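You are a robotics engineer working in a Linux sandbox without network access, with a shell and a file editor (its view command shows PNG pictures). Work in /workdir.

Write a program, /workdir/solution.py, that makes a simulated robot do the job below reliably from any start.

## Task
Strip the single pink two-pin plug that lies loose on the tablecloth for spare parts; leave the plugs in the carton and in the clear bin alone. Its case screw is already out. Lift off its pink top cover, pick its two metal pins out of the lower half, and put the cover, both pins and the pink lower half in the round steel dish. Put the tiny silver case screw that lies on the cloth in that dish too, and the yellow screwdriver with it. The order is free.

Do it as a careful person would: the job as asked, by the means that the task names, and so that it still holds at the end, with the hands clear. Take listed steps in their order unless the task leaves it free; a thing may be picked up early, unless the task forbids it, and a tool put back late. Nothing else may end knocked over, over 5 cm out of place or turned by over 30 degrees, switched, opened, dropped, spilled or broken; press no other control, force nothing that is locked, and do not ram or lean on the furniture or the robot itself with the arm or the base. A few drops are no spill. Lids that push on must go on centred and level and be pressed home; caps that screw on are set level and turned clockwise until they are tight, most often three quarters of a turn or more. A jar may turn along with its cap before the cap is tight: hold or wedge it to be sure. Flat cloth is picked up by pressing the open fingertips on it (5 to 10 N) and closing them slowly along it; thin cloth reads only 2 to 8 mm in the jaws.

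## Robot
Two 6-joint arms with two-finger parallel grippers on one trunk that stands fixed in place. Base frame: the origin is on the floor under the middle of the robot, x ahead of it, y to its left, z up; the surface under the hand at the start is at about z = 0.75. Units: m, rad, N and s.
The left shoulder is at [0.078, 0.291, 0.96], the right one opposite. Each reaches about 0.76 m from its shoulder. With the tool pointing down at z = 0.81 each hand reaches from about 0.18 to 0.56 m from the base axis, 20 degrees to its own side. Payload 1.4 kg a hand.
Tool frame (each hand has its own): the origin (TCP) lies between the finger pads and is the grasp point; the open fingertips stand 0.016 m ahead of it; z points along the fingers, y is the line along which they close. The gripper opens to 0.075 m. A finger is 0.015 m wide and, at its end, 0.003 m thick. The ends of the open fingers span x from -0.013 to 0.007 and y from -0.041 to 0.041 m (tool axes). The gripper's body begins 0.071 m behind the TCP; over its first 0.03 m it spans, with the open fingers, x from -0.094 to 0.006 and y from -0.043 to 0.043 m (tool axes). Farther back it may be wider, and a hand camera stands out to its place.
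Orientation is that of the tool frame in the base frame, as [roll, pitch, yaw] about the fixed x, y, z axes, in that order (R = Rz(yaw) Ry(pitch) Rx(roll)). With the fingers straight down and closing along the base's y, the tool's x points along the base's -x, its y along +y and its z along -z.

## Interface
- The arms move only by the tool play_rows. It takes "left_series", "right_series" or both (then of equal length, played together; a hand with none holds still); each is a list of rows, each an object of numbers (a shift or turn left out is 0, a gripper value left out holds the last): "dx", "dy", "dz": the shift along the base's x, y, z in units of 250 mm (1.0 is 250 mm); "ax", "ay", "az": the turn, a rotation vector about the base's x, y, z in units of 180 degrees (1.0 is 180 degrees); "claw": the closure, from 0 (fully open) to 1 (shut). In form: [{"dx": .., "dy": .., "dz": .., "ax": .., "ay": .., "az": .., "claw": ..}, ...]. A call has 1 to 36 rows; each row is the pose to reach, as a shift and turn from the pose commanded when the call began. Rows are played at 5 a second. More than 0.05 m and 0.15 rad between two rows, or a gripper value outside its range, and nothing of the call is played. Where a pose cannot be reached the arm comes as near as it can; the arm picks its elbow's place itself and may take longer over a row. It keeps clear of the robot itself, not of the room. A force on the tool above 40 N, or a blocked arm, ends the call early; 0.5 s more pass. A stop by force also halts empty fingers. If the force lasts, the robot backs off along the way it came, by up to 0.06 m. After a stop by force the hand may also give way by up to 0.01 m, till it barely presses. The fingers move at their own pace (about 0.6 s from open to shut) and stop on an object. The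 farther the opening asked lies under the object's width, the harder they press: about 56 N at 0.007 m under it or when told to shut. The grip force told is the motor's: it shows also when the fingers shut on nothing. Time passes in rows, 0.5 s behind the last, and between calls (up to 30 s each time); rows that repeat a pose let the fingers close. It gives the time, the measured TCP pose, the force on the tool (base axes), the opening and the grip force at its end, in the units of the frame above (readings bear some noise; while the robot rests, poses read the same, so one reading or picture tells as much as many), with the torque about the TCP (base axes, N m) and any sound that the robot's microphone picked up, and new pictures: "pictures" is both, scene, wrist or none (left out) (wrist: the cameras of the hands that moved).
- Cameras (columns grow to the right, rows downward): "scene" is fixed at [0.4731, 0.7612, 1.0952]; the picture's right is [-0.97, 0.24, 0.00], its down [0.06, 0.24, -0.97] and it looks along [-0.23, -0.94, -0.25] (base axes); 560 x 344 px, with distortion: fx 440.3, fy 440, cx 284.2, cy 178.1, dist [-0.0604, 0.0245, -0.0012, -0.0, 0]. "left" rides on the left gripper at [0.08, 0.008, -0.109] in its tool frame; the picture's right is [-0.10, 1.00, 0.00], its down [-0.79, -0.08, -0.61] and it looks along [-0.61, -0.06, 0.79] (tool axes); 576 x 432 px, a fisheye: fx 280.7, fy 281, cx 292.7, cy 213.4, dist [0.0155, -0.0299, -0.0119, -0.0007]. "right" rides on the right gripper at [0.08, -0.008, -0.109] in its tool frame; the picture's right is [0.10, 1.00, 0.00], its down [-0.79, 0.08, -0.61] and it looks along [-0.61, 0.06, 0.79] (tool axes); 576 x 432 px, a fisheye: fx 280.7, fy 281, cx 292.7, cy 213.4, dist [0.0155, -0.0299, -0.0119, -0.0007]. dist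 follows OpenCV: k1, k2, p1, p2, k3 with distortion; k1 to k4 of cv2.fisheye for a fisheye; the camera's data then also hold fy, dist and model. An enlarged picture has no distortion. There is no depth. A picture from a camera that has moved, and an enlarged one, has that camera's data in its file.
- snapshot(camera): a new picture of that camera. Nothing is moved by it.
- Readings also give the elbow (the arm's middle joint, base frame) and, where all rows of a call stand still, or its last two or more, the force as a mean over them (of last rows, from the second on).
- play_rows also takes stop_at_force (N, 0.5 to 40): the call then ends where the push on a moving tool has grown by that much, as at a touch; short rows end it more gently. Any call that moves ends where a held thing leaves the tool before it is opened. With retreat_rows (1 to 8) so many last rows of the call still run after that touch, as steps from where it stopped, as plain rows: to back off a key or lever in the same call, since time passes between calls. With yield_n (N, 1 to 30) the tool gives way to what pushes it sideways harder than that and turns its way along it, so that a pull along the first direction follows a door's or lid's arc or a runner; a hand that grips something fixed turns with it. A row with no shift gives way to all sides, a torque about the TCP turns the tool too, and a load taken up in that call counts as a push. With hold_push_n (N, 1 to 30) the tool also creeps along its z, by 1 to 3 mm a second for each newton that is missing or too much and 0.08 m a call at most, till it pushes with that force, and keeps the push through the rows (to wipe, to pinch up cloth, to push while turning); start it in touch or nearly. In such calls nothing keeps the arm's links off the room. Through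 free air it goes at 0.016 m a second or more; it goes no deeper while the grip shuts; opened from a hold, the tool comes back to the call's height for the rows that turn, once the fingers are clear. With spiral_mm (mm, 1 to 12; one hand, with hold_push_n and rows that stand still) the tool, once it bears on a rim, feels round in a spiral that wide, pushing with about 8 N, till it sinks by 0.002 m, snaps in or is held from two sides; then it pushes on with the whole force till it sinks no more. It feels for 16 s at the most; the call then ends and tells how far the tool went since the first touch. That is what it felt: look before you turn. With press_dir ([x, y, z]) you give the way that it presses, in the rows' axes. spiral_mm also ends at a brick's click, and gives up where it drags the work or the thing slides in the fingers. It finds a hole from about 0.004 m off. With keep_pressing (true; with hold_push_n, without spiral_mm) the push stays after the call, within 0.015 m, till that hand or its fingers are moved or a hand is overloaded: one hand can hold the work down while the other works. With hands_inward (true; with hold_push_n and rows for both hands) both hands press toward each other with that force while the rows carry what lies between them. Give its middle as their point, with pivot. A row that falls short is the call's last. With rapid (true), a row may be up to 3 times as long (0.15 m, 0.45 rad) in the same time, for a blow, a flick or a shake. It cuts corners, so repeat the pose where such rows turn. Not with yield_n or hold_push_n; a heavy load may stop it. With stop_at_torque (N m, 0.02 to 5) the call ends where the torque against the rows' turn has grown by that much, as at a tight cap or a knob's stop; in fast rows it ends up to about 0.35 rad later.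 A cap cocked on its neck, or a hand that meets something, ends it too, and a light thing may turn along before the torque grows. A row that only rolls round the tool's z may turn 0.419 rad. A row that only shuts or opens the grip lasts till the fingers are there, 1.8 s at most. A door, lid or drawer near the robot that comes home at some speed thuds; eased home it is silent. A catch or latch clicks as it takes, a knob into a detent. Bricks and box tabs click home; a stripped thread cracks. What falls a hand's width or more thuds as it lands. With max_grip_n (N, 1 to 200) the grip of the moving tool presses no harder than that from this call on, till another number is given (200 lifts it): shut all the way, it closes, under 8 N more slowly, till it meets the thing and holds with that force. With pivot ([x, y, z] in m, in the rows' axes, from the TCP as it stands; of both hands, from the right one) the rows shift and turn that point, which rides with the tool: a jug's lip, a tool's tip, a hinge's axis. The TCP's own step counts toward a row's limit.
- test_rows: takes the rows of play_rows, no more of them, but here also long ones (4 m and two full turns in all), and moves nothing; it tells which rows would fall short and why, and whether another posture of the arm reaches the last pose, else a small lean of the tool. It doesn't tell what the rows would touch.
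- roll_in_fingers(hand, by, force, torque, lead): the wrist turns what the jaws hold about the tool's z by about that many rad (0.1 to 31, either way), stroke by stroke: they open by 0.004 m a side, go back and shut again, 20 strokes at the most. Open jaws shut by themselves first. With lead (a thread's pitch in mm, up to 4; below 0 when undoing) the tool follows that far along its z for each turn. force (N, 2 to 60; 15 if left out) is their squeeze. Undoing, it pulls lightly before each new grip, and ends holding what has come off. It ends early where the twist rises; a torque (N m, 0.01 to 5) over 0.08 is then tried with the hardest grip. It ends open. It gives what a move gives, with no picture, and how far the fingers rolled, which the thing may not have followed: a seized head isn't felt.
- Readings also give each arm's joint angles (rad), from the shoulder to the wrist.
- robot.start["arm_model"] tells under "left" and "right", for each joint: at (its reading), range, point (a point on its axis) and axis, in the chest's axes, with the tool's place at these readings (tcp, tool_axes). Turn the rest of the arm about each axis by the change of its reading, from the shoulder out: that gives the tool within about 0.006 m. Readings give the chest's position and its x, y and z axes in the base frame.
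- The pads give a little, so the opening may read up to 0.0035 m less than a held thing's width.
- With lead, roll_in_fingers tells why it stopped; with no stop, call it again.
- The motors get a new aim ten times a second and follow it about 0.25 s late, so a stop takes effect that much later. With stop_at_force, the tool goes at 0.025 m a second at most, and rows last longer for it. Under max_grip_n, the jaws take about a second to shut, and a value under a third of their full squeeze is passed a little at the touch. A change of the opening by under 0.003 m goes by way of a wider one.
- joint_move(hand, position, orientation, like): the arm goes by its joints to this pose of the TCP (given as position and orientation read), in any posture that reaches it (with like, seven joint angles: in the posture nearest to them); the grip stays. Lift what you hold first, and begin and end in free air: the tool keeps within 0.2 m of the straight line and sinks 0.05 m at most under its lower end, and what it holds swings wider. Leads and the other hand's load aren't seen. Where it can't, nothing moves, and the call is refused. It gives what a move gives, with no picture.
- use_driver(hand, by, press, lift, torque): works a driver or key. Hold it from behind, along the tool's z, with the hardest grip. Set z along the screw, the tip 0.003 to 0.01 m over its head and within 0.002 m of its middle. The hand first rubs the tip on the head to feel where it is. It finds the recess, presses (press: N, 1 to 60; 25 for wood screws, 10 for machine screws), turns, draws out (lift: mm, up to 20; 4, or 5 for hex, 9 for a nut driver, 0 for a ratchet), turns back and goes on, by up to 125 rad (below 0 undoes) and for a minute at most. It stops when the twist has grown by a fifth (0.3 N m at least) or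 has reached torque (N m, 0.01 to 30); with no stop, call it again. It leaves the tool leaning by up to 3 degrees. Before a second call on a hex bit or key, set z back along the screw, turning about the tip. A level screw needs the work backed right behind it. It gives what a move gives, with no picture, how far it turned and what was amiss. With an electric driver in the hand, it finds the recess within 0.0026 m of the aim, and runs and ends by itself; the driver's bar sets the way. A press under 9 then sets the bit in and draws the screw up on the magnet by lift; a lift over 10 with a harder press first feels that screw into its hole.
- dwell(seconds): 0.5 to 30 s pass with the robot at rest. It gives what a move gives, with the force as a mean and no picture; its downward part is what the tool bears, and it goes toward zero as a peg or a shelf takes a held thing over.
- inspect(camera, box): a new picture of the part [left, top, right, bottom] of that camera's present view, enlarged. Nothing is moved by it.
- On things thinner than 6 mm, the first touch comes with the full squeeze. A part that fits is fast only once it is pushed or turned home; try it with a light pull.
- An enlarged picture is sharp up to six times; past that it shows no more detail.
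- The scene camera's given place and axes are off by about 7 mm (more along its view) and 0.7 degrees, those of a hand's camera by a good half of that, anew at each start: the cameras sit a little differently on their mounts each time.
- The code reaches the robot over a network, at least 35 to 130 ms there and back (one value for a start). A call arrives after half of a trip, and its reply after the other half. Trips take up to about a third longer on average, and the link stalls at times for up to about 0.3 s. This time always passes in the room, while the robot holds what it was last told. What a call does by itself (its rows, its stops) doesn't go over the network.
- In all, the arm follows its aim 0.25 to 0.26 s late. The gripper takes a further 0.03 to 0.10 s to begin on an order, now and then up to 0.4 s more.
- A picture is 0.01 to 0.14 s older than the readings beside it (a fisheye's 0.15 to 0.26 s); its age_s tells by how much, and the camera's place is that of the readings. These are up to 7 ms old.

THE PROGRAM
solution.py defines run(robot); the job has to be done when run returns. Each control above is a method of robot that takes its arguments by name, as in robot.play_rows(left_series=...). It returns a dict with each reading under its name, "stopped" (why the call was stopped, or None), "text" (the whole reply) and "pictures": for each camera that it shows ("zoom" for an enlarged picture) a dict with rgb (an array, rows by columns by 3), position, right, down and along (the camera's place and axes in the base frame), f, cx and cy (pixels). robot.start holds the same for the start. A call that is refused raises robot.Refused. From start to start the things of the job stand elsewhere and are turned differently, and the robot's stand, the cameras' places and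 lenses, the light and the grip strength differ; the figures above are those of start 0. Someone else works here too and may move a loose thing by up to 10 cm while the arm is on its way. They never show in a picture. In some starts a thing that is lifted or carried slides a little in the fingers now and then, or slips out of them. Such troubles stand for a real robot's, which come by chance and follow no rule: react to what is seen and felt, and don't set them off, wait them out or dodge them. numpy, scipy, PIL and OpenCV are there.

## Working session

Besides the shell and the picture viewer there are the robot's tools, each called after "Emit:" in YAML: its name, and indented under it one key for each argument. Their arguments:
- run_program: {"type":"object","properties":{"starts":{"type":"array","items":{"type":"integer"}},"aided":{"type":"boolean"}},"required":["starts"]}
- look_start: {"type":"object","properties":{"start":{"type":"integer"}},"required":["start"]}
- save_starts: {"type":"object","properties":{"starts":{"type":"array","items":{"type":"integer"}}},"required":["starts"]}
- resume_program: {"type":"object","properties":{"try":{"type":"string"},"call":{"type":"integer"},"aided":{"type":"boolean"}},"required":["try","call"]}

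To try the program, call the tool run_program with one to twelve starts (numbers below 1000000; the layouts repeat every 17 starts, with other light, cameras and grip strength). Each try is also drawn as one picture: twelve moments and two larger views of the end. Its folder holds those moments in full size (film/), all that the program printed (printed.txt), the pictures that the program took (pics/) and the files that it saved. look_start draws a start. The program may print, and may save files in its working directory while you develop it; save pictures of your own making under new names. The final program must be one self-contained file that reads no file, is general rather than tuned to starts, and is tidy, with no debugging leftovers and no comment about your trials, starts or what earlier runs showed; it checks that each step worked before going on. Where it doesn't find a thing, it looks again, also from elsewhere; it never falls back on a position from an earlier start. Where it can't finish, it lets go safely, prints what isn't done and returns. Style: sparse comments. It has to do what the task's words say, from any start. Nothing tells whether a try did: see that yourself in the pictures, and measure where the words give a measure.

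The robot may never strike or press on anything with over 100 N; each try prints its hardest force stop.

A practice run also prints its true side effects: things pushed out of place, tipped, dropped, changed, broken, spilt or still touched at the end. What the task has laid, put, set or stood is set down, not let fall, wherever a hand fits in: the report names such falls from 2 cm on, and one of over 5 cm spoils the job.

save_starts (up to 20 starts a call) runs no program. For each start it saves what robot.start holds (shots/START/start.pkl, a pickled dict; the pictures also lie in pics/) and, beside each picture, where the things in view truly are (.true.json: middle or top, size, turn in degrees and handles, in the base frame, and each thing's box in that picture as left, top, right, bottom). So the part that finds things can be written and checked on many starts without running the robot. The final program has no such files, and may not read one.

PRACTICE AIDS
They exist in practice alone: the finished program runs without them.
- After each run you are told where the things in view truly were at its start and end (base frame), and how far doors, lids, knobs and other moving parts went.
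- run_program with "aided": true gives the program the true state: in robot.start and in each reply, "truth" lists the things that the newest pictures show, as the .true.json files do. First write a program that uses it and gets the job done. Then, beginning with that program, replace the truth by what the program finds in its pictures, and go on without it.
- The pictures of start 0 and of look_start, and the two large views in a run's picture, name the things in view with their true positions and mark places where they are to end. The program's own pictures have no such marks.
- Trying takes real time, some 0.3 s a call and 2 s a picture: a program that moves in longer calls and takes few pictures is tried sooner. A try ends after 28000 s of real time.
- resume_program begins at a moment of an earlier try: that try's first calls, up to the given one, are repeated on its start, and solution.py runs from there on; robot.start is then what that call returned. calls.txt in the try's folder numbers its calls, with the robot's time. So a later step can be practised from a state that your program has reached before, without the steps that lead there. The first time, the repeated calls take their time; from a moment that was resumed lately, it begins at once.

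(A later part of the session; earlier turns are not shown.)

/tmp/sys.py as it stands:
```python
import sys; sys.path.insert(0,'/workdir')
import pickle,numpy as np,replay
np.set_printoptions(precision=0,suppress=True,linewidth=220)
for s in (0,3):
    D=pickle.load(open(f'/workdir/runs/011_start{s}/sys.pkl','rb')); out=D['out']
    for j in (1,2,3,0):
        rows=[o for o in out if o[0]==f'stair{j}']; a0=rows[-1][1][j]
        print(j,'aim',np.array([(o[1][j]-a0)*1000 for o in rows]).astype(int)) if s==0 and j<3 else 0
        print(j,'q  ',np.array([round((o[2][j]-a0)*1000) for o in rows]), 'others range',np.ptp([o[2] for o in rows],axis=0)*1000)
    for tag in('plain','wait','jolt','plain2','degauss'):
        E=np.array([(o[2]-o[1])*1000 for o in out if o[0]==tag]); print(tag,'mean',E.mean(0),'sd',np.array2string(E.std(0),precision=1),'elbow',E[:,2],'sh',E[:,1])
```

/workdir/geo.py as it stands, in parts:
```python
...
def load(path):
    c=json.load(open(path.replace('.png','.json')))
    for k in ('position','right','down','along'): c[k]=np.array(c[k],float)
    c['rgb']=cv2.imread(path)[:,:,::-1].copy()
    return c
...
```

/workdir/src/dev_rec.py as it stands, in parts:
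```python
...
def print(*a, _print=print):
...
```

```bash
cd /workdir && cat src/f_plan.py; sed -n 1,190p src/d_things.py; cat stage.py
```

```text
def along(slack):
    """Turns of the hand that put the pads along a thing or nearly so, with their costs."""
    return [(k * np.pi + s * slack, 0.7 * abs(s)) for s in (0, -1, 1) for k in (0, 1)]


def across(place, width, cost):
    return [(place, side * np.pi / 2, width, cost) for side in (1, -1)]


# The soft arms may hang two centimetres under their aim while they travel.
CRUISE = RIM + 0.036
SHELL_HOLDS = [(0.006, 0, 0.028, 0), (0.006, np.pi, 0.028, 0), *across(0, 0.043, 1.5)]
HANDLE_HOLDS = [(x, t, 0.017, 30 * abs(x) + cost) for x in (0.002, -0.012) for t, cost in along(0.15)]
# For each shape: the ways to hold it (place along it, turn, width, cost), the height of the pads' middle
# and of the fingertips over its base, the most that the fingers may lean sideways, and the squeeze.
GRIPS = {'plug': (SHELL_HOLDS, 0.0135, 0.0117, 0.0, 20),
         'shell': (SHELL_HOLDS, 0.005, 0.002, 0.0, 20),
         'pin': ([(0, t, 0.006, cost) for t, cost in along(0.25)] + across(0.0105, 0.029, 12), 0.004, 0.0015, 0.3, 20),
         'flat pin': ([(0, t, 0.009, cost) for t, cost in along(0.25)] + across(0.0105, 0.029, 12),
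                      0.003, 0.001, 0.1, 20),
         'seated pin': ([(0.021, 0, 0.0015, 0), (0.023, np.pi, 0.0015, 1)], 0.0055, 0.002, 0.0, 10),
         'screw': ([(0.003, t, 0.005, cost) for t, cost in along(0.3)] + across(0, 0.015, 12), 0.002, -0.0005, 0.0, 15),
         'upright screw': ([(0, t, 0.005, 0) for t in np.arange(0, 6.2, 0.3)], 0.012, 0.005, 0.2, 15),
         'screwdriver': (HANDLE_HOLDS, 0.0085, 0.002, 0.3, 35)}


class Hold:
    """A fingertip pose for gripping or letting go."""

    def __init__(self, cost, arm, p, R, width, opening):
        self.cost, self.arm, self.p, self.R, self.width, self.opening = cost, arm, p, R, width, opening


def relief(things, dish, margin):
    """The heights of what stands on the table, grown sideways by the margin."""
    away = norm(cell_points(np.moveaxis(np.indices(MAP_SHAPE), 0, -1)) - dish, axis=-1)
    heights = np.interp(away, [FLOOR_RADIUS, 0.0705, RIM_RADIUS], [FLOOR, RIM, RIM], right=TABLE).astype(np.float32)
    for thing in things:
        points = thing.points()
        cells = np.clip(np.round(cells_of(points)).astype(int), 0, np.array(MAP_SHAPE) - 1)
        np.maximum.at(heights, tuple(cells.T), points[:, 2])
    return cv2.dilate(heights, disc(margin / CELL))


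def touch_height(heights, points, p, R):
    """The fingertips' height at which points that ride with the hand meet the heights, for each pose."""
    offsets = points @ np.swapaxes(R, -1, -2)
    return (on_map(heights, p[..., None, :] + offsets) - offsets[..., 2]).max(-1)


def cruising(p, R, load=None):
    """The place over p at which the open hand and its load just pass over everything."""
    points = hand_points(FULL_OPEN) if load is None else np.r_[hand_points(0.03), load]
    lowest = (points @ np.swapaxes(R, -1, -2))[..., 2].min(-1)
    return np.concatenate([p[..., :2], (CRUISE - lowest)[..., None]], -1)


def posture_cost(arm, p, R, load=None):
    """Infinite where the pose, or the one over it, is out of reach; high where it nearly is."""
    over = np.maximum(cruising(p, R, load) - 0.015 * UP, p + 0.01 * UP)
    room = np.minimum(arm.reach(p, R)[1], arm.reach(over, R)[1] + 0.15)
    twist = wrap(angles_of(R)[:, 0] - arm.bearing(p))
    return np.where(room > arm.least_room, (twist / 2.2) ** 2 + 6 * (1 - room) ** 2, np.inf)


def plan_look(arms, point, height, twist):
    """The arm and the pose, with the fingertips at the height, from which the point is best seen; or None."""
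    slope, turned, lean = grid((0.35, 0.5, 0.65, 0.8), twist + span(1.5, 0.5), np.arange(-0.2, 0.65, 0.1)).T
    plans = []
    for arm in arms:
        yaw = arm.bearing(point) + turned
        R = turn(-lean[:, None] * heading(arm.bearing(point) + np.pi / 2)) @ attitude(yaw)
        ahead = R @ arm.mount[0] @ arm.tip_in_camera
        sight = (slope[:, None] * heading(yaw) - UP) * (height - ahead[:, 2:] - TABLE)
        p = point * [1, 1, 0] + TABLE * UP - sight + ahead
        off_axis = np.arccos((sight * (R @ arm.mount[0][:, 2])).sum(1) / norm(sight, axis=1))
        cost = 5 * slope + (off_axis / 0.5) ** 4 + (lean / 0.4) ** 2 + np.abs(turned - twist) + posture_cost(arm, p, R)
        k = np.argmin(cost)
        plans.append((cost[k] + 2 * norm(arm.pose[0] - point), arm, p[k], R[k]))
    cost, *plan = min(plans, key=lambda plan: plan[0])
    return plan if np.isfinite(cost) else None


def plan_grip(arms, thing, others, dish):
    """The best way to take the thing, with the way on to the dish in mind; or None."""
    holds, middle, low, lean, _ = GRIPS[thing.shape]
    gaps = [0.007] if thing.shape == 'seated pin' else [0.016, 0.01]
    choice, pitch, roll, gap = grid(range(len(holds)), np.arange(-0.3, 0.71, 0.1), span(lean + 0.01, 0.1), gaps).T
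    place, turned, width, cost = np.array(holds)[choice.astype(int)].T
    R, opening = attitude(thing.yaw + turned, pitch, roll), width + gap
    point = thing.p + place[:, None] * heading(thing.yaw) + middle * UP
    rise = low - middle + 0.005 * np.abs(np.sin(pitch)) + opening / 2 * np.abs(np.sin(roll))
    p = point + R[:, :, 2] * (rise / R[:, 2, 2])[:, None]
    cost = cost + (pitch / 0.45) ** 2 + (roll / 0.2) ** 2 + (gap < 0.015)
    for margin, penalty in ((0.0015, 30), (0.004, 3), (0.008, 1)):
        heights = relief(others, dish, margin)
        heights[heights <= TABLE] -= 0.01
        for size in np.unique(opening):
            same = opening == size
            touch = touch_height(heights, hand_points(size), p[same], R[same])
            cost[same] += penalty * (touch > p[same, 2] - margin / 2)
    plans = []
    for arm in arms:
        needed = (arm.radius(dish) - 0.48) / 0.23
        carry = 6 if needed > 0.6 else np.minimum((np.maximum(needed - pitch, 0) / 0.3) ** 2, 6) + max(needed, 0)
        total = cost + carry + posture_cost(arm, p, R)
        k = np.argmin(total)
        plans.append(Hold(total[k], arm, p[k], R[k], width[k], opening[k]))
    best = min(plans, key=lambda plan: plan.cost)
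    debug('grip plan', thing.shape, [round(plan.cost, 1) for plan in plans], best.arm.name, best.p, np.degrees(angles_of(best.R)).round(), best.opening)
    return best if np.isfinite(best.cost) else None


def plan_release(grip, thing, others, dish, spots, spot_cost):
    """The best way to set the held thing down at one of the spots, or None."""
    arm, random = grip.arm, np.random.default_rng(0)
    opening = grip.width + 0.008
    load = (thing.points(0.006) - grip.p) @ grip.R
    middle = (thing.p + thing.height / 2 * UP - grip.p) @ grip.R
    _, pitch, roll = angles_of(grip.R)
    tight, roomy = (relief(others, dish, margin) for margin in (0.0045, 0.009))
    count = 5000
    x = np.c_[spots[random.integers(len(spots), size=count), :2], random.uniform(-1.8, 1.8, count),
              pitch + random.uniform(-0.4, 0.7, count) * random.integers(2, size=count),
              roll + random.normal(0, 0.2, count) * random.integers(2, size=count)]
    best = None
    for spread in (1.0, 0.6, 0.3, 0):
        x[:, 3:] = np.clip(x[:, 3:], -0.4, (0.7, 0.4))
        spot = np.c_[x[:, :2], np.full(len(x), spots[0, 2])]
        R = attitude(arm.bearing(spot) + x[:, 2], x[:, 3], x[:, 4])
        p = spot - R @ middle
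        lowest = [np.maximum(touch_height(heights, load, p, R), touch_height(heights, hand_points(opening), p, R))
                  for heights in (tight, roomy)]
        fall = lowest[0] - p[:, 2] - thing.height / 2
        p[:, 2] = lowest[0] + 0.0005
        cost = np.interp(fall, (0, 0.015, 0.035), (0, 5, 25), right=np.inf)
        cost += np.minimum((lowest[1] - lowest[0]) / 0.005, 1.5)
        cost += ((x[:, 3] - pitch) / 0.4) ** 2 + ((x[:, 4] - roll) / 0.25) ** 2
        cost += spot_cost(p[:, None] + load @ np.swapaxes(R, 1, 2))
        lean = (R[:, :, 2] * heading(arm.bearing(p))).sum(1)
        too_far = np.maximum(arm.radius(p) - 0.48 - 0.23 * lean, 0)
        order = np.argsort(cost + (x[:, 2] / 2.2) ** 2 + 40 * too_far ** 0.5)[:400]
        cost = cost[order] + posture_cost(arm, p[order], R[order], load)
        k = order[np.argmin(cost)]
        if not np.isfinite(cost.min()):
            break
        best = Hold(cost.min(), arm, p[k], R[k], grip.width, opening)
        debug_fall = fall[k]
        elite = x[order[np.argsort(cost)[:10]]]
        scatter = spread * random.normal(size=(1000, 5)) * [0.006, 0.006, 0.15, 0.06, 0.04]
        x = np.r_[elite, np.repeat(elite, 100, 0) + scatter]
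    debug('release plan', best and (round(best.cost, 1), best.p - dish * [1, 1, 0], np.degrees(angles_of(best.R)).round(), 'fall', round(debug_fall * 1000, 1)))
    return best


RIM, RIM_RADIUS = TABLE + 0.042, 0.075
FLOOR, FLOOR_RADIUS = TABLE + 0.014, 0.0635
# Boxes (from x, to x, half width, bottom, top) about the place where a thing is gripped.
# A shell is the cover or the lower half by itself.
SHAPES = {'plug': [(-0.0215, 0.0215, 0.014, 0, 0.016)],
          'shell': [(-0.0215, 0.0215, 0.014, 0, 0.008)],
          'pin': [(-0.004, 0.004, 0.003, 0, 0.009), (0.004, 0.025, 0.001, 0, 0.007)],
          'flat pin': [(-0.004, 0.004, 0.0045, 0, 0.006), (0.004, 0.025, 0.0032, 0, 0.004)],
          'screw': [(-0.0075, 0.0075, 0.0025, 0, 0.005)],
          'upright screw': [(-0.0025, 0.0025, 0.0025, 0, 0.015)],
          'screwdriver': [(-0.0325, 0.0325, 0.0085, 0, 0.017), (0.0325, 0.1085, 0.002, 0.0065, 0.0105)],
          'leaning screwdriver': [(-0.0325, 0.0325, 0.0085, 0.001, 0.029), (0.0325, 0.1085, 0.002, 0.022, 0.045)]}
SHAPES['seated pin'] = SHAPES['pin']


def outline(side, step):
    """A clockwise outline from the corners (x, half width, height) of one side, all in mm."""
    side = np.array(side) * 1e-3
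    return trace(np.r_[side, side[::-1] * [1, -1, 1], side[:1]], step * 1e-3)


CIRCLE = trace(heading(np.linspace(0, 2 * np.pi, 49)), 1)
ARCH = np.roll(trace(heading(np.linspace(0, np.pi, 9)), 1), 1, -1)
PLUG_SIDE = [(-21.3, 12), (-17, 9.8), (-12.8, 9), (-8.5, 10.3), (-3.5, 13.8), (21.3, 13.8)]
HANDLE_SIDE = [(-34, 3), (-32, 6.8), (-24, 8.5), (0, 8.5), (12, 7.4), (19, 6.2), (25, 7.4), (31, 7.4), (34, 3)]
SHANK = np.array([(5.3, -1.4, 2.4), (-7.4, -1.4, 1.4), (-7.4, 1.4, 1.4), (5.3, 1.4, 2.4)]) * 1e-3
OUTLINES = {'plug': outline([(x, y, 15.6) for x, y in PLUG_SIDE], 2),
            'shell': outline([(x, y, 7.6) for x, y in PLUG_SIDE], 2),
            'pin': outline([(-4, 3, 6.8), (4, 3, 6.8), (4, 0.75, 6.5), (24, 0.75, 6.5)], 1),
            'seated pin': outline([(11, 0.75, 6.5), (24, 0.75, 6.5)], 1),
            'flat pin': outline([(-4, 3.5, 5.8), (4, 3.5, 5.8), (4, 3.1, 3.7), (24, 3.1, 3.7)], 1),
            'screw': np.r_[trace(SHANK, 7e-4), 0.0026 * ARCH + (0.0056, 0, 0.0026),
                           0.0025 * ARCH + (0.0071, 0, 0.0026)],
            'screwdriver': outline([(36, 1.7, 8.5), (85, 1.7, 8.5)], 2),
            'leaning screwdriver': outline([(x, y, 16 + 0.22 * x) for x, y in HANDLE_SIDE], 2)}
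LEAST_SCORE = {'screw': 0.4, 'pin': 0.3, 'shell': 0.3, 'screwdriver': 0.22}
DISH_OUTLINE = np.r_[CIRCLE * RIM_RADIUS + (RIM - TABLE) * UP, CIRCLE * FLOOR_RADIUS + 0.012 * UP]


class Thing:
    def __init__(self, shape, p, yaw, score=1.0, base=TABLE):
        self.shape, self.score = shape, score
        self.kind = 'shell' if shape == 'plug' else shape.split()[-1]
        self.p, self.yaw = np.r_[p[:2], base], yaw
        self.R = turn(yaw * UP)
        self.height = SHAPES[shape][0][-1]

    def points(self, step=0.003):
        boxes = [grid(np.linspace(a, b, int((b - a) / step) + 2), np.linspace(-w, w, int(2 * w / step) + 2),
                      (low, high)) for a, b, w, low, high in SHAPES[self.shape]]
        return self.p + np.concatenate(boxes) @ self.R.T

    def boxes(self, grow):
        return [self.p + grid((a - grow, b + grow), (-w - grow, w + grow), (low, high + grow)) @ self.R.T
                for a, b, w, low, high in SHAPES[self.shape]]

    def carried(self, grip, p, R, base):
        """The thing as it lies on the base, once the fingers have taken it from the grip to this pose."""
        change = R @ grip.R.T
        axis = change @ heading(self.yaw)
        shape = self.kind if self.shape in ('seated pin', 'leaning screwdriver') else self.shape
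        shape = 'leaning screwdriver' if shape == 'screwdriver' and base == FLOOR else shape
        return Thing(shape, p + change @ (self.p - grip.p), np.arctan2(axis[1], axis[0]), base=base)

    def distance(self, points):
        """How far the points lie from the thing, seen from above."""
        return norm((np.asarray(points)[..., None, :] - self.points(0.008))[..., :2], axis=-1).min(-1)


def dish_points(dish):
    return dish + np.r_[CIRCLE[:, 0] * (RIM_RADIUS + 0.002) + (RIM - TABLE) * UP, CIRCLE[:, 0] * 0.068]


def near_part(view, z):
    """The near part of a wide picture from above, a millimetre to the pixel, and its colours against the cloth's."""
    half = min(1.5 * (view.t[2] - TABLE), 0.36)
    above = view.from_above(np.r_[view.t[:2] + 0.5 * half * view.R[:2, 2], z], half, 1000)
    rgb = above.rgb.astype(np.float32) + 4
    greyish = (above.clear > 0) & (rgb.min(2) > 0.55 * rgb.max(2))
    return above, np.moveaxis(rgb / (np.median(rgb[greyish], 0) if greyish.any() else 255), -1, 0)


def patches(mask, close, trim):
    """The connected parts of the mask, with gaps and spurs of up to these radii gone."""
    solid = cv2.morphologyEx(mask.astype(np.uint8), cv2.MORPH_CLOSE, disc(close))
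    count, labels, stats, _ = cv2.connectedComponentsWithStats(cv2.morphologyEx(solid, cv2.MORPH_OPEN, disc(trim)))
    return [labels == k for k in range(1, count) if stats[k, cv2.CC_STAT_AREA] > 30]


def points_of(view, mask, z):
    return view.ground(np.argwhere(mask)[:, ::-1], z)


def axis_of(points):
    """The middle, direction, length and width of a patch."""
    mean = points.mean(0)
    along = np.linalg.eigh(np.cov(points[:, :2].T))[1][:, 1]
    yaw = np.arctan2(along[1], along[0])
    local = (points - mean) @ turn(yaw * UP)
    return mean + turn(yaw * UP) @ (local.min(0) + local.max(0)) / 2, yaw, *np.ptp(local, axis=0)[:2]


def find_dish(views, around, half):
    """The dish's middle on the table, or None."""
    def score(x, soft):
        lines = DISH_OUTLINE + np.c_[x, np.full(len(x), TABLE)][:, None, None]
        each = [view.edge_match(view.project(lines), soft) * (view.slope(lines[:, :, 0]) < 2) for view in views]
        return np.sort(np.mean(each, 2), 0)[-3:].mean(0)

    guesses = grid(span(half, 0.004), span(half, 0.004))
    top, x = best_of(score, guesses[norm(guesses, axis=1) <= half] + around[:2], [0.004, 0.004], 3.5)
    debug('dish', round(top, 2), x)
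    return np.r_[x, TABLE] if top > 0.26 else None


def fit_lines(view, shape, lines, guesses, steps, base):
    """The thing whose lines, shifted and turned by about one of the guesses (x, y, yaw), best lie on edges."""
    def score(x, soft):
        moved = lines.reshape(-1, 3) @ turn(-x[:, 2:] * UP) + np.c_[x[:, :2], np.full(len(x), base)][:, None]
        top = moved.reshape(len(x), *lines.shape)
        match = view.edge_match(view.project(top), soft)
        if 'screw' not in shape:
            along, sight = top[:, :, 1] - top[:, :, 0], view.t - top[:, :, 0]
            facing = along[..., 0] * sight[..., 1] > along[..., 1] * sight[..., 0]
            foot = view.edge_match(view.project(top * [1, 1, 0] + (base + 0.0004) * UP), soft)
            match = np.where(facing, 0.4 * match + 0.6 * foot, match)
        return match.mean(1)

    soft = max(0.75 * steps[0] * view.per_metre(np.r_[guesses[0, :2], base]), 1.5)
    top, x = best_of(score, guesses, steps, soft, keep=3)
    return Thing(shape, x, x[2], top, base)


def fit_shapes(view, shapes, middle, yaws, slack, step):
    """Each of the shapes, on the cloth, fitted to the picture about the point in its middle."""
    fits = []
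    for shape in shapes:
        near = view.ground(view.project(middle), TABLE + 0.6 * SHAPES[shape][0][-1])
        guesses = grid(near[0] + span(slack, step), near[1] + span(slack, step), np.r_[yaws, yaws + np.pi])
        fits.append(fit_lines(view, shape, OUTLINES[shape], guesses, [step, step, yaws[1] - yaws[0]], TABLE))
    return fits


def best_fit(fits):
    """The best of the fits, or None if it is a poor one."""
    return max((fit for fit in fits if fit.score > LEAST_SCORE[fit.kind]), key=lambda fit: fit.score, default=None)


def find_shells(view, allowed):
    """What looks like the loose plug or one of its shells in a wide picture."""
    above, (red, _, blue) = near_part(view, TABLE + 0.01)
    coarse = np.clip(np.where(above.clear, red, 1)[::6, ::6] * 40, 0, 255).astype(np.uint8)
    contrast = red / (cv2.resize(cv2.medianBlur(coarse, 15), red.shape) / 40 + 0.01)
    found = []
    for patch in patches((above.clear > 0) & (contrast > 1.35) & (blue > 0.55 * red), 1, 5):
        middle, yaw, length, width = axis_of(points_of(above, patch, TABLE + 0.01))
        if 0.03 < length < 0.075 and 0.02 < width < 0.055 and patch.sum() > 500 and allowed(middle):
            fits = fit_shapes(view, ('plug', 'shell'), middle, yaw + span(0.8, 0.15), 0.0061, 0.002)
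            thing = max(fits, key=lambda fit: fit.score)
            thing.score *= min(1, np.median(contrast[patch]) / 2.2)
            found.append(thing)
    return [thing for thing in found if thing.score > 0.33]


def fit_shell(view, guess, plug_odds):
    """The whole plug or one shell where a close view from above bears the guess out, or None."""
    plug, shell = fit_shapes(view, ('plug', 'shell'), guess.p + 0.6 * guess.height * UP, guess.yaw + span(0.25, 0.06),
                             0.0061, 0.0015)
    debug('shell?', round(plug.score, 2), round(shell.score, 2), plug.p, shell.p)
    return best_fit([plug if plug_odds * plug.score > shell.score else shell])


def find_seated_pins(view, shell):
    """The pins whose blades stick out of the plug or of its lower half, in a close view from above."""
    pins = []
    for side in (-1, 1):
        seat = shell.p + shell.R @ (0.0105, side * 0.00635, 0)
        guesses = np.r_[seat[:2], shell.yaw] + grid(span(0.0019, 0.0006), span(0.0019, 0.0006), span(0.09, 0.04))
        blade = fit_lines(view, 'seated pin', OUTLINES['seated pin'], guesses, [0.0004, 0.0004, 0.02], TABLE + 0.0045)
        debug('blade?', round(blade.score, 2), (blade.p - seat) @ shell.R * 1000, round(blade.yaw - shell.yaw, 2))
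        if blade.score > 0.36:
            pins.append(Thing('seated pin', blade.p, blade.yaw, blade.score, TABLE + 0.0023))
    return pins


def stands_out(view, thing):
    """Whether the place of a shell is much lighter than the cloth about it."""
    def redness(points):
        return np.median(sample(view.rgb, view.project(points[view.sees(points)]))[:, 0])



def stage(job):
    rig = job.rig; rng = np.random.default_rng(1)
    job.get_bearings()
    job.take(*job.approach(job.find('shell', [])))
    lower = [t for t in job.lying if t.shape == 'shell'][0]
    job.set_on_cloth(job.held[1].arm)
    grips, holding = GRIPS['pin'], Arm.holding
    GRIPS['pin'] = ([(0.0195, 0, 0.002, 0)], 0.004, 0.0015, 0.0, 60)
    Arm.holding = property(lambda a: a.opening == 0)
    for side, pin in zip((1, -1), [t for t in job.lying if t.kind == 'pin']):
        pin, grip = job.approach(pin)
        grip.R = attitude(pin.yaw, 0.3); grip.p[2] = TABLE + 0.003
        job.take(pin, grip); arm = grip.arm
        along = (grip.p - pin.p) @ heading(pin.yaw)
        _, pitch, roll = angles_of(grip.R)
        seat = lambda: lower.p + lower.R @ (0.0108 + along, side * 0.00635, 0) + (grip.p[2] - TABLE + 0.0045) * UP
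        for peck in range(8):
            R = attitude(lower.yaw, pitch, roll)
            job.travel(arm, seat(), R, dip=0.03)
            rig.look(arm)
            lower = fit_shell(rig.zoom(arm, lower.p + 0.004 * UP, 0.045), lower, 0) or lower
            p = seat() + lower.R[:, 1] * (0, 0.0005, -0.0005, 0, 0.001, -0.001, 0.0003, -0.0003)[peck]
            rig.move(arm, (p + 0.012 * UP, R), speed=0.01)
            rig.look(arm)
            rig.settle(arm, p + 0.004 * UP, 0.0004)
            rig.settle(arm, p - 0.0012 * UP, 0.0006)
            off = arm.pose[0] - p
            rig.look(arm); rig.zoom(arm, arm.pose[0], 0.03)
            debug('peck', peck, off * 1000, [(t['centre'], t.get('tilt')) for t in rig.robot._log[-1][2]['truth'] if t['name'] in ('plug pin', 'upper-row plug')])
            if arm.pose[0][2] - p[2] < -0.0002: break
        else:
            job.set_on_cloth(arm); continue
        arm.load = job.held = None
        rig.grip(arm, 0.007)
        at, R = arm.pose
        rig.move(arm, (at + 0.025 * UP + 0.002 * heading(lower.yaw), R), speed=0.005)
        rig.move(arm, *job.rise(arm))
    arm = job.look_over(lower.p); rig.zoom(arm, lower.p + 0.004 * UP, 0.045)
    pins = [t for t in rig.robot._log[-1][2]['truth'] if t['name'] == 'plug pin' and abs(t['centre'][2] - 0.757) < 0.0011 and t['tilt'] < 5]
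    print('staged', [(t['centre'], t['yaw'], t['tilt']) for t in pins])
    GRIPS['pin'], Arm.holding = grips, holding
    if not pins: return
    for arm in rig.arms:
        job.park(arm)
    fresh = Job(rig.robot); fresh.rig = rig; rig.views = rig.views[:8]
    job.__dict__.update(fresh.__dict__)
    global DEV_LIMIT
    DEV_LIMIT = len(rig.robot._log) + 330
    debug('TEST BEGINS')
    _do(job)


_do, Job.do = Job.do, stage
```

```bash
cd /workdir && for r in 034_start10 034_start27 034_start44; do echo == $r; cat runs/$r/printed.txt | head -20; awk '/TEST BEGINS/{f=1} f' runs/$r/debug.txt | grep -E 'closed|lifted|blade\?|grip plan seated|letting|seen seated|TEST' | cut -c1-170; done; cat pv.py; cat moves.py
```

```text
== 034_start10
[c199] staged [([0.508, -0.046, 0.757], -91.0, 0), ([0.506, -0.059, 0.757], -92.0, 0)]
[c364] the fingers missed the pin
[c531] .mean(0) + cells[0]) / 2, twist), near < 0.03
                ~~~~~~~~~~~~~~^^^^^^^^^^^^^^^^^^^^^^^^^^^^^^^^^^^^^^^^^^^^^^^^^^^^
  File "solution.py",
[c200 p54] TEST BEGINS
[c204 p56] blade? 0.05 [ 2.598 -0.91   4.5  ] 0.19
[c204 p56] blade? -0.1 [ 2.509 -0.699  4.5  ] 0.15
[c283 p114] blade? 0.66 [ 0.356 -0.797  4.5  ] 0.01
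[c283 p114] blade? 0.69 [ 1.526 -0.565  4.5  ] 0.01
[c297 p117] closed 4.3 off [-0.009  0.119  0.814]
[c299 p117] lifted 4.3
[c307 p118] letting go 4.2
[c314 p120] grip plan seated pin [6.9, 5.5] right [ 0.514 -0.039  0.756] [ 0. 17.  0.] 0.0085
[c318 p122] blade? 0.7 [ 0.332 -0.465  4.5  ] 0.0
[c318 p122] blade? 0.55 [ 1.532 -0.467  4.5  ] 0.01
[c318 p122] seen seated pin [ 0.075 -0.562  0.   ] 0
[c318 p122] grip plan seated pin [6.9, 5.5] right [ 0.514 -0.039  0.756] [ 0. 17.  0.] 0.0085
[c329 p123] closed 0.9 off [ 1.29  -0.775  1.162]
[c331 p123] lifted 0.9
[c342 p125] letting go 0.9
[c349 p127] grip plan seated pin [7.4, 5.5] right [ 0.513 -0.052  0.756] [-0. 17. -0.] 0.0085
[c353 p129] blade? 0.62 [ 0.578 -0.357  4.5  ] 0.01
[c353 p129] blade? 0.17 [-1.965  0.88   4.5  ] 0.08
[c353 p129] seen seated pin [-2.731 -2.973  0.   ] -3
[c353 p129] grip plan seated pin [7.4, 5.5] right [ 0.51  -0.056  0.756] [-3. 17.  0.] 0.0085
[c364 p130] closed 0.3 off [ 0.261  0.735 -0.13 ]
== 034_start27
[c475] staged [([0.509, -0.045, 0.757], -93.0, 0), ([0.51, -0.058, 0.757], -90.0, 0)]
[c562] the fingers missed the pin
[c807] on.py", line 1368, in look_over
    self.travel(arm, p, R)
    ~~~~~~~~~~~^^^^^^^^^^^
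  File "solution.py", line 1355, in travel
    self.park(self.ri
[c476 p88] TEST BEGINS
[c480 p90] blade? 0.04 [2.9   0.833 4.5  ] -0.04
[c480 p90] blade? -0.05 [ 2.8   -0.783  4.5  ] 0.11
[c511 p112] blade? 0.69 [ 0.611 -0.246  4.5  ] 0.02
[c511 p112] blade? 0.63 [ 0.23  -0.166  4.5  ] -0.02
[c527 p115] closed 4.1 off [-0.24  -1.135 -0.969]
[c529 p115] lifted 4.1
[c539 p116] letting go 4.1
[c545 p118] grip plan seated pin [6.9, 5.5] right [ 0.515 -0.037  0.756] [-2. 17.  0.] 0.0085
[c549 p120] blade? 0.58 [ 0.673 -0.073  4.5  ] 0.02
[c549 p120] blade? 0.63 [ 0.32  -0.037  4.5  ] -0.02
[c549 p120] seen seated pin [ 0.167 -0.427  0.   ] 0
[c549 p120] grip plan seated pin [6.9, 5.5] right [ 0.516 -0.038  0.756] [-2. 17.  0.] 0.0085
[c562 p121] closed 0.0 off [ 0.306 -1.208 -0.336]
[c607 p148] grip plan seated pin [7.4, 5.5] right [ 0.516 -0.05   0.756] [ 1. 17.  0.] 0.0085
[c611 p150] blade? 0.68 [ 0.829 -0.025  4.5  ] -0.01
[c611 p150] blade? 0.6 [0.137 0.524 4.5  ] -0.01
[c611 p150] seen seated pin [-0.232 -0.83   0.   ] -3
[c611 p150] grip plan seated pin [7.4, 5.5] right [ 0.516 -0.052  0.756] [-2. 17.  0.] 0.0085
[c631 p151] closed 0.4 off [ 0.104 -0.688 -0.45 ]
[c689 p184] grip plan seated pin [6.9, 5.5] right [ 0.515 -0.038  0.756] [-2. 17.  0.] 0.0085
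[c693 p186] blade? 0.69 [1.736 0.323 4.5  ] -0.01
[c693 p186] blade? 0.6 [0.817 0.36  4.5  ] -0.0
[c693 p186] seen seated pin [-0.73  -0.552  0.   ] 0
[c693 p186] grip plan seated pin [6.9, 5.5] right [ 0.514 -0.039  0.756] [-3. 17.  0.] 0.0085
[c708 p187] closed 0.4 off [ 0.826 -0.127  1.306]
[c769 p221] grip plan seated pin [5.1, 2.5] right [ 0.515 -0.052  0.756] [-3. 17.  0.] 0.0085
[c774 p223] blade? 0.73 [1.651 0.108 4.5  ] -0.01
[c774 p223] blade? 0.58 [1.027 0.135 4.5  ] -0.05
[c774 p223] seen seated pin [0.067 0.895 0.   ] 2
[c774 p223] grip plan seated pin [7.4, 5.5] right [ 0.515 -0.05   0.756] [-1. 17.  0.] 0.0085
[c785 p224] closed 0.2 off [-1.436 -1.209 -0.794]
== 034_start44
[c244] staged [([0.509, -0.047, 0.757], -92.0, 0), ([0.507, -0.059, 0.757], -91.0, 0)]
[c362] the fingers missed the pin
[c576] on.py", line 1368, in look_over
    self.travel(arm, p, R)
    ~~~~~~~~~~~^^^^^^^^^^^
  File "solution.py", line 1355, in travel
    self.park(self.ri
[c245 p64] TEST BEGINS
[c249 p66] blade? 0.03 [ 1.584 -3.252  4.5  ] -0.02
[c249 p66] blade? 0.01 [ 1.609 -1.082  4.5  ] 0.16
[c277 p85] blade? 0.68 [ 0.535 -0.721  4.5  ] 0.02
[c277 p85] blade? 0.66 [ 1.617 -0.787  4.5  ] 0.02
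[c295 p88] closed 4.3 off [-0.053  0.039 -0.152]
[c297 p88] lifted 4.3
[c306 p89] letting go 4.2
[c312 p91] grip plan seated pin [7.0, 5.5] right [ 0.515 -0.039  0.756] [ 0. 17.  0.] 0.0085
[c316 p93] blade? 0.71 [ 0.661 -0.52   4.5  ] 0.02
[c316 p93] blade? 0.6 [ 1.719 -0.409  4.5  ] 0.01
[c316 p93] seen seated pin [ 0.209 -0.052  0.   ] -1
[c316 p93] grip plan seated pin [6.9, 5.5] right [ 0.515 -0.04   0.756] [-1. 17.  0.] 0.0085
[c326 p94] closed 1.1 off [-1.522 -0.493  0.33 ]
[c328 p94] lifted 1.1
[c339 p96] letting go 1.1
[c346 p98] grip plan seated pin [7.4, 5.5] right [ 0.514 -0.052  0.756] [-0. 17.  0.] 0.0085
[c350 p100] blade? 0.69 [0.717 0.205 4.5  ] 0.01
[c350 p100] blade? 0.14 [-1.848  1.034  4.5  ] 0.08
[c350 p100] seen seated pin [-2.502 -1.94   0.   ] -3
[c350 p100] grip plan seated pin [7.4, 5.5] right [ 0.511 -0.055  0.756] [-3. 17. -0.] 0.0085
[c362 p101] closed 0.4 off [-0.825  0.227 -0.388]
#!/usr/bin/env python3
"""pv.py RUN COLS CELL call call-call ... : montage of the pictures taken at these calls -> /tmp/pv.png"""
import sys, pickle, glob, os, cv2, numpy as np
def files_by_call(run):
    log=pickle.load(open(run+'/log.pkl','rb')); log=log['log'] if isinstance(log,dict) else log
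    files=sorted(os.path.basename(f) for f in glob.glob(run+'/pics/*.png'))
    nums=sorted({f[:-4].split('_')[0] for f in files},key=int); k=0; out={}
    need=sum(1 for l in log if l[2]['pictures'])
    k=len(nums)-need
    for c,(name,args,r) in enumerate(log):
        if r['pictures']:
            out[c]=[f'{run}/pics/{nums[k]}_{cam}.png' for cam in r['pictures']]; k+=1
    return out
if __name__=='__main__':
    run,cols,cell=sys.argv[1],int(sys.argv[2]),int(sys.argv[3])
    if not os.path.isdir(run): run='runs/'+run
    F=files_by_call(run); sel=[]
    for a in sys.argv[4:]:
        lo,hi=(map(int,a.split('-')) if '-' in a else (int(a),int(a)))
        sel+=[(c,f) for c in range(lo,hi+1) for f in F.get(c,[])]
    ims=[]
    for c,f in sel:
        im=cv2.imread(f); s=cell/max(im.shape[:2]); im=cv2.resize(im,None,fx=s,fy=s,interpolation=cv2.INTER_AREA if s<1 else cv2.INTER_CUBIC)
        cv2.putText(im,f'c{c}',(3,14),0,0.5,(0,255,0),1); ims.append(im)
    rows=[ims[i:i+cols] for i in range(0,len(ims),cols)]
    M=np.zeros((sum(max(i.shape[0] for i in r) for r in rows),cols*cell,3),np.uint8); y=0
    for r in rows:
        for j,i in enumerate(r): M[y:y+i.shape[0],j*cell:j*cell+i.shape[1]]=i
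        y+=max(i.shape[0] for i in r)
    cv2.imwrite('/tmp/pv.png',M); print([c for c,_ in sel])
#!/usr/bin/env python3
"""moves.py RUN: calls at which the true places of the job's things changed (aided runs)"""
import sys,pickle,numpy as np,glob,os
run=sys.argv[1]; run=run if os.path.isdir(run) else glob.glob(f'runs/*{run}')[-1]
log=pickle.load(open(run+'/log.pkl','rb'))['log']; last={}
names=sys.argv[2:] or ['steel parts dish']
for c,(n,a,r) in enumerate(log):
    for t in r.get('truth') or []:
        if t['name'] in names and 'centre' in t:
            p=np.array(t['centre']); k=t['name']
            if k in last and np.linalg.norm(p-last[k][1])>0.0025: print(k,'between calls',last[k][0],c,last[k][1],'->',p,t.get('yaw'),t.get('tilt'))
            last[k]=(c,p)
```

```bash
cd /workdir && python3 - <<'E'
import pickle,numpy as np
for run,lo,hi in (('034_start10',310,380),('034_start27',540,800),('034_start44',308,380)):
    log=pickle.load(open(f'runs/{run}/log.pkl','rb'))['log']; last=None
    print(run)
    for c in range(lo,min(hi,len(log))):
        n,a,r=log[c]
        T=[(t['name'][:6],t['centre'],t.get('yaw'),t.get('tilt')) for t in r.get('truth') or [] if t['name'] in('plug pin','upper-row plug')]
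        if len(T)>=2 and T!=last: print(c,T); last=T
E
python3 pv.py 034_start10 4 380 317-318 321-323 352-358 365-372
```

```text
034_start10
310 [('plug p', [0.508, -0.046, 0.757], -91.0, 0), ('plug p', [0.506, -0.059, 0.757], -92.0, 0), ('upper-', [0.485, -0.052, 0.754], -92.0, 0)]
329 [('plug p', [0.508, -0.047, 0.757], -91.0, 1), ('plug p', [0.506, -0.059, 0.757], -92.0, 0), ('upper-', [0.485, -0.052, 0.754], -92.0, 0)]
330 [('plug p', [0.504, -0.049, 0.765], -91.0, 2), ('plug p', [0.503, -0.063, 0.757], -95.0, 0), ('upper-', [0.483, -0.054, 0.754], -95.0, 0)]
331 [('plug p', [0.501, -0.051, 0.821], -91.0, 2), ('plug p', [0.503, -0.063, 0.757], -95.0, 0), ('upper-', [0.483, -0.054, 0.754], -95.0, 0)]
334 [('plug p', [0.403, -0.245, 0.814], -88.0, 1), ('plug p', [0.503, -0.063, 0.757], -95.0, 0), ('upper-', [0.483, -0.054, 0.754], -95.0, 0)]
335 [('plug p', [0.403, -0.245, 0.813], -88.0, 1), ('plug p', [0.503, -0.063, 0.757], -95.0, 0), ('upper-', [0.483, -0.054, 0.754], -95.0, 0)]
337 [('plug p', [0.403, -0.247, 0.785], -88.0, 1), ('plug p', [0.503, -0.063, 0.757], -95.0, 0), ('upper-', [0.483, -0.054, 0.754], -95.0, 0)]
338 [('plug p', [0.404, -0.248, 0.776], -88.0, 1), ('plug p', [0.503, -0.063, 0.757], -95.0, 0), ('upper-', [0.483, -0.054, 0.754], -95.0, 0)]
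339 [('plug p', [0.403, -0.248, 0.772], -88.0, 1), ('plug p', [0.503, -0.063, 0.757], -95.0, 0), ('upper-', [0.483, -0.054, 0.754], -95.0, 0)]
340 [('plug p', [0.402, -0.248, 0.771], -88.0, 1), ('plug p', [0.503, -0.063, 0.757], -95.0, 0), ('upper-', [0.483, -0.054, 0.754], -95.0, 0)]
341 [('plug p', [0.401, -0.248, 0.769], -88.0, 1), ('plug p', [0.503, -0.063, 0.757], -95.0, 0), ('upper-', [0.483, -0.054, 0.754], -95.0, 0)]
343 [('plug p', [0.402, -0.249, 0.768], -88.0, 7), ('plug p', [0.503, -0.063, 0.757], -95.0, 0), ('upper-', [0.483, -0.054, 0.754], -95.0, 0)]
364 [('plug p', [0.402, -0.249, 0.768], -88.0, 7), ('plug p', [0.504, -0.062, 0.757], -95.0, 1), ('upper-', [0.483, -0.054, 0.754], -95.0, 0)]
365 [('plug p', [0.402, -0.249, 0.768], -88.0, 7), ('plug p', [0.503, -0.062, 0.757], -95.0, 0), ('upper-', [0.483, -0.054, 0.754], -95.0, 0)]
366 [('plug p', [0.402, -0.249, 0.768], -88.0, 7), ('plug p', [0.503, -0.062, 0.757], -95.0, 0), ('upper-', [0.482, -0.054, 0.754], -95.0, 0)]
034_start27
540 [('plug p', [0.509, -0.045, 0.757], -93.0, 0), ('plug p', [0.51, -0.058, 0.757], -90.0, 0), ('upper-', [0.488, -0.051, 0.754], -92.0, 0)]
562 [('plug p', [0.509, -0.046, 0.757], -93.0, 1), ('plug p', [0.509, -0.059, 0.757], -93.0, 0), ('upper-', [0.488, -0.051, 0.754], -93.0, 0)]
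563 [('plug p', [0.509, -0.046, 0.757], -93.0, 0), ('plug p', [0.509, -0.059, 0.757], -93.0, 0), ('upper-', [0.488, -0.051, 0.754], -93.0, 0)]
631 [('plug p', [0.509, -0.046, 0.756], -93.0, 0), ('plug p', [0.509, -0.059, 0.757], -93.0, 0), ('upper-', [0.488, -0.051, 0.754], -93.0, 0)]
632 [('plug p', [0.509, -0.046, 0.757], -93.0, 0), ('plug p', [0.509, -0.059, 0.757], -93.0, 0), ('upper-', [0.488, -0.051, 0.754], -93.0, 0)]
633 [('plug p', [0.508, -0.046, 0.757], -94.0, 0), ('plug p', [0.508, -0.059, 0.757], -94.0, 0), ('upper-', [0.486, -0.051, 0.754], -94.0, 0)]
708 [('plug p', [0.508, -0.046, 0.757], -94.0, 1), ('plug p', [0.509, -0.058, 0.757], -92.0, 0), ('upper-', [0.486, -0.051, 0.754], -92.0, 0)]
709 [('plug p', [0.508, -0.046, 0.757], -94.0, 0), ('plug p', [0.509, -0.058, 0.757], -92.0, 0), ('upper-', [0.486, -0.051, 0.754], -92.0, 0)]
785 [('plug p', [0.508, -0.046, 0.756], -95.0, 0), ('plug p', [0.508, -0.059, 0.756], -92.0, 1), ('upper-', [0.486, -0.051, 0.754], -93.0, 0)]
786 [('plug p', [0.508, -0.046, 0.757], -95.0, 0), ('plug p', [0.508, -0.059, 0.757], -92.0, 0), ('upper-', [0.486, -0.051, 0.754], -93.0, 0)]
787 [('plug p', [0.508, -0.046, 0.757], -95.0, 0), ('plug p', [0.508, -0.059, 0.757], -93.0, 0), ('upper-', [0.485, -0.051, 0.754], -94.0, 0)]
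034_start44
308 [('plug p', [0.509, -0.047, 0.757], -92.0, 0), ('plug p', [0.507, -0.059, 0.757], -91.0, 0), ('upper-', [0.486, -0.052, 0.754], -93.0, 0)]
326 [('plug p', [0.509, -0.047, 0.757], -92.0, 0), ('plug p', [0.507, -0.06, 0.756], -93.0, 0), ('upper-', [0.486, -0.052, 0.754], -94.0, 0)]
327 [('plug p', [0.504, -0.05, 0.766], -92.0, 1), ('plug p', [0.505, -0.062, 0.757], -94.0, 0), ('upper-', [0.484, -0.054, 0.754], -95.0, 0)]
328 [('plug p', [0.501, -0.051, 0.823], -92.0, 2), ('plug p', [0.505, -0.062, 0.757], -94.0, 0), ('upper-', [0.484, -0.054, 0.754], -95.0, 0)]
331 [('plug p', [0.415, -0.232, 0.814], -79.0, 5), ('plug p', [0.505, -0.062, 0.757], -94.0, 0), ('upper-', [0.484, -0.054, 0.754], -95.0, 0)]
334 [('plug p', [0.412, -0.235, 0.785], -79.0, 4), ('plug p', [0.505, -0.062, 0.757], -94.0, 0), ('upper-', [0.484, -0.054, 0.754], -95.0, 0)]
335 [('plug p', [0.414, -0.234, 0.776], -79.0, 4), ('plug p', [0.505, -0.062, 0.757], -94.0, 0), ('upper-', [0.484, -0.054, 0.754], -95.0, 0)]
336 [('plug p', [0.414, -0.234, 0.772], -79.0, 4), ('plug p', [0.505, -0.062, 0.757], -94.0, 0), ('upper-', [0.484, -0.054, 0.754], -95.0, 0)]
337 [('plug p', [0.414, -0.235, 0.77], -79.0, 4), ('plug p', [0.505, -0.062, 0.757], -94.0, 0), ('upper-', [0.484, -0.054, 0.754], -95.0, 0)]
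338 [('plug p', [0.414, -0.236, 0.769], -79.0, 4), ('plug p', [0.505, -0.062, 0.757], -94.0, 0), ('upper-', [0.484, -0.054, 0.754], -95.0, 0)]
340 [('plug p', [0.415, -0.235, 0.768], -79.0, 7), ('plug p', [0.505, -0.062, 0.757], -94.0, 0), ('upper-', [0.484, -0.054, 0.754], -95.0, 0)]
362 [('plug p', [0.415, -0.235, 0.768], -79.0, 7), ('plug p', [0.505, -0.061, 0.757], -94.0, 1), ('upper-', [0.484, -0.053, 0.754], -93.0, 0)]
363 [('plug p', [0.415, -0.235, 0.768], -79.0, 7), ('plug p', [0.505, -0.061, 0.757], -94.0, 0), ('upper-', [0.484, -0.053, 0.754], -93.0, 0)]
364 [('plug p', [0.415, -0.235, 0.768], -79.0, 7), ('plug p', [0.504, -0.061, 0.757], -95.0, 0), ('upper-', [0.483, -0.053, 0.754], -94.0, 0)]
[317, 318, 323, 352, 353, 358, 369, 370, 371, 372]
```

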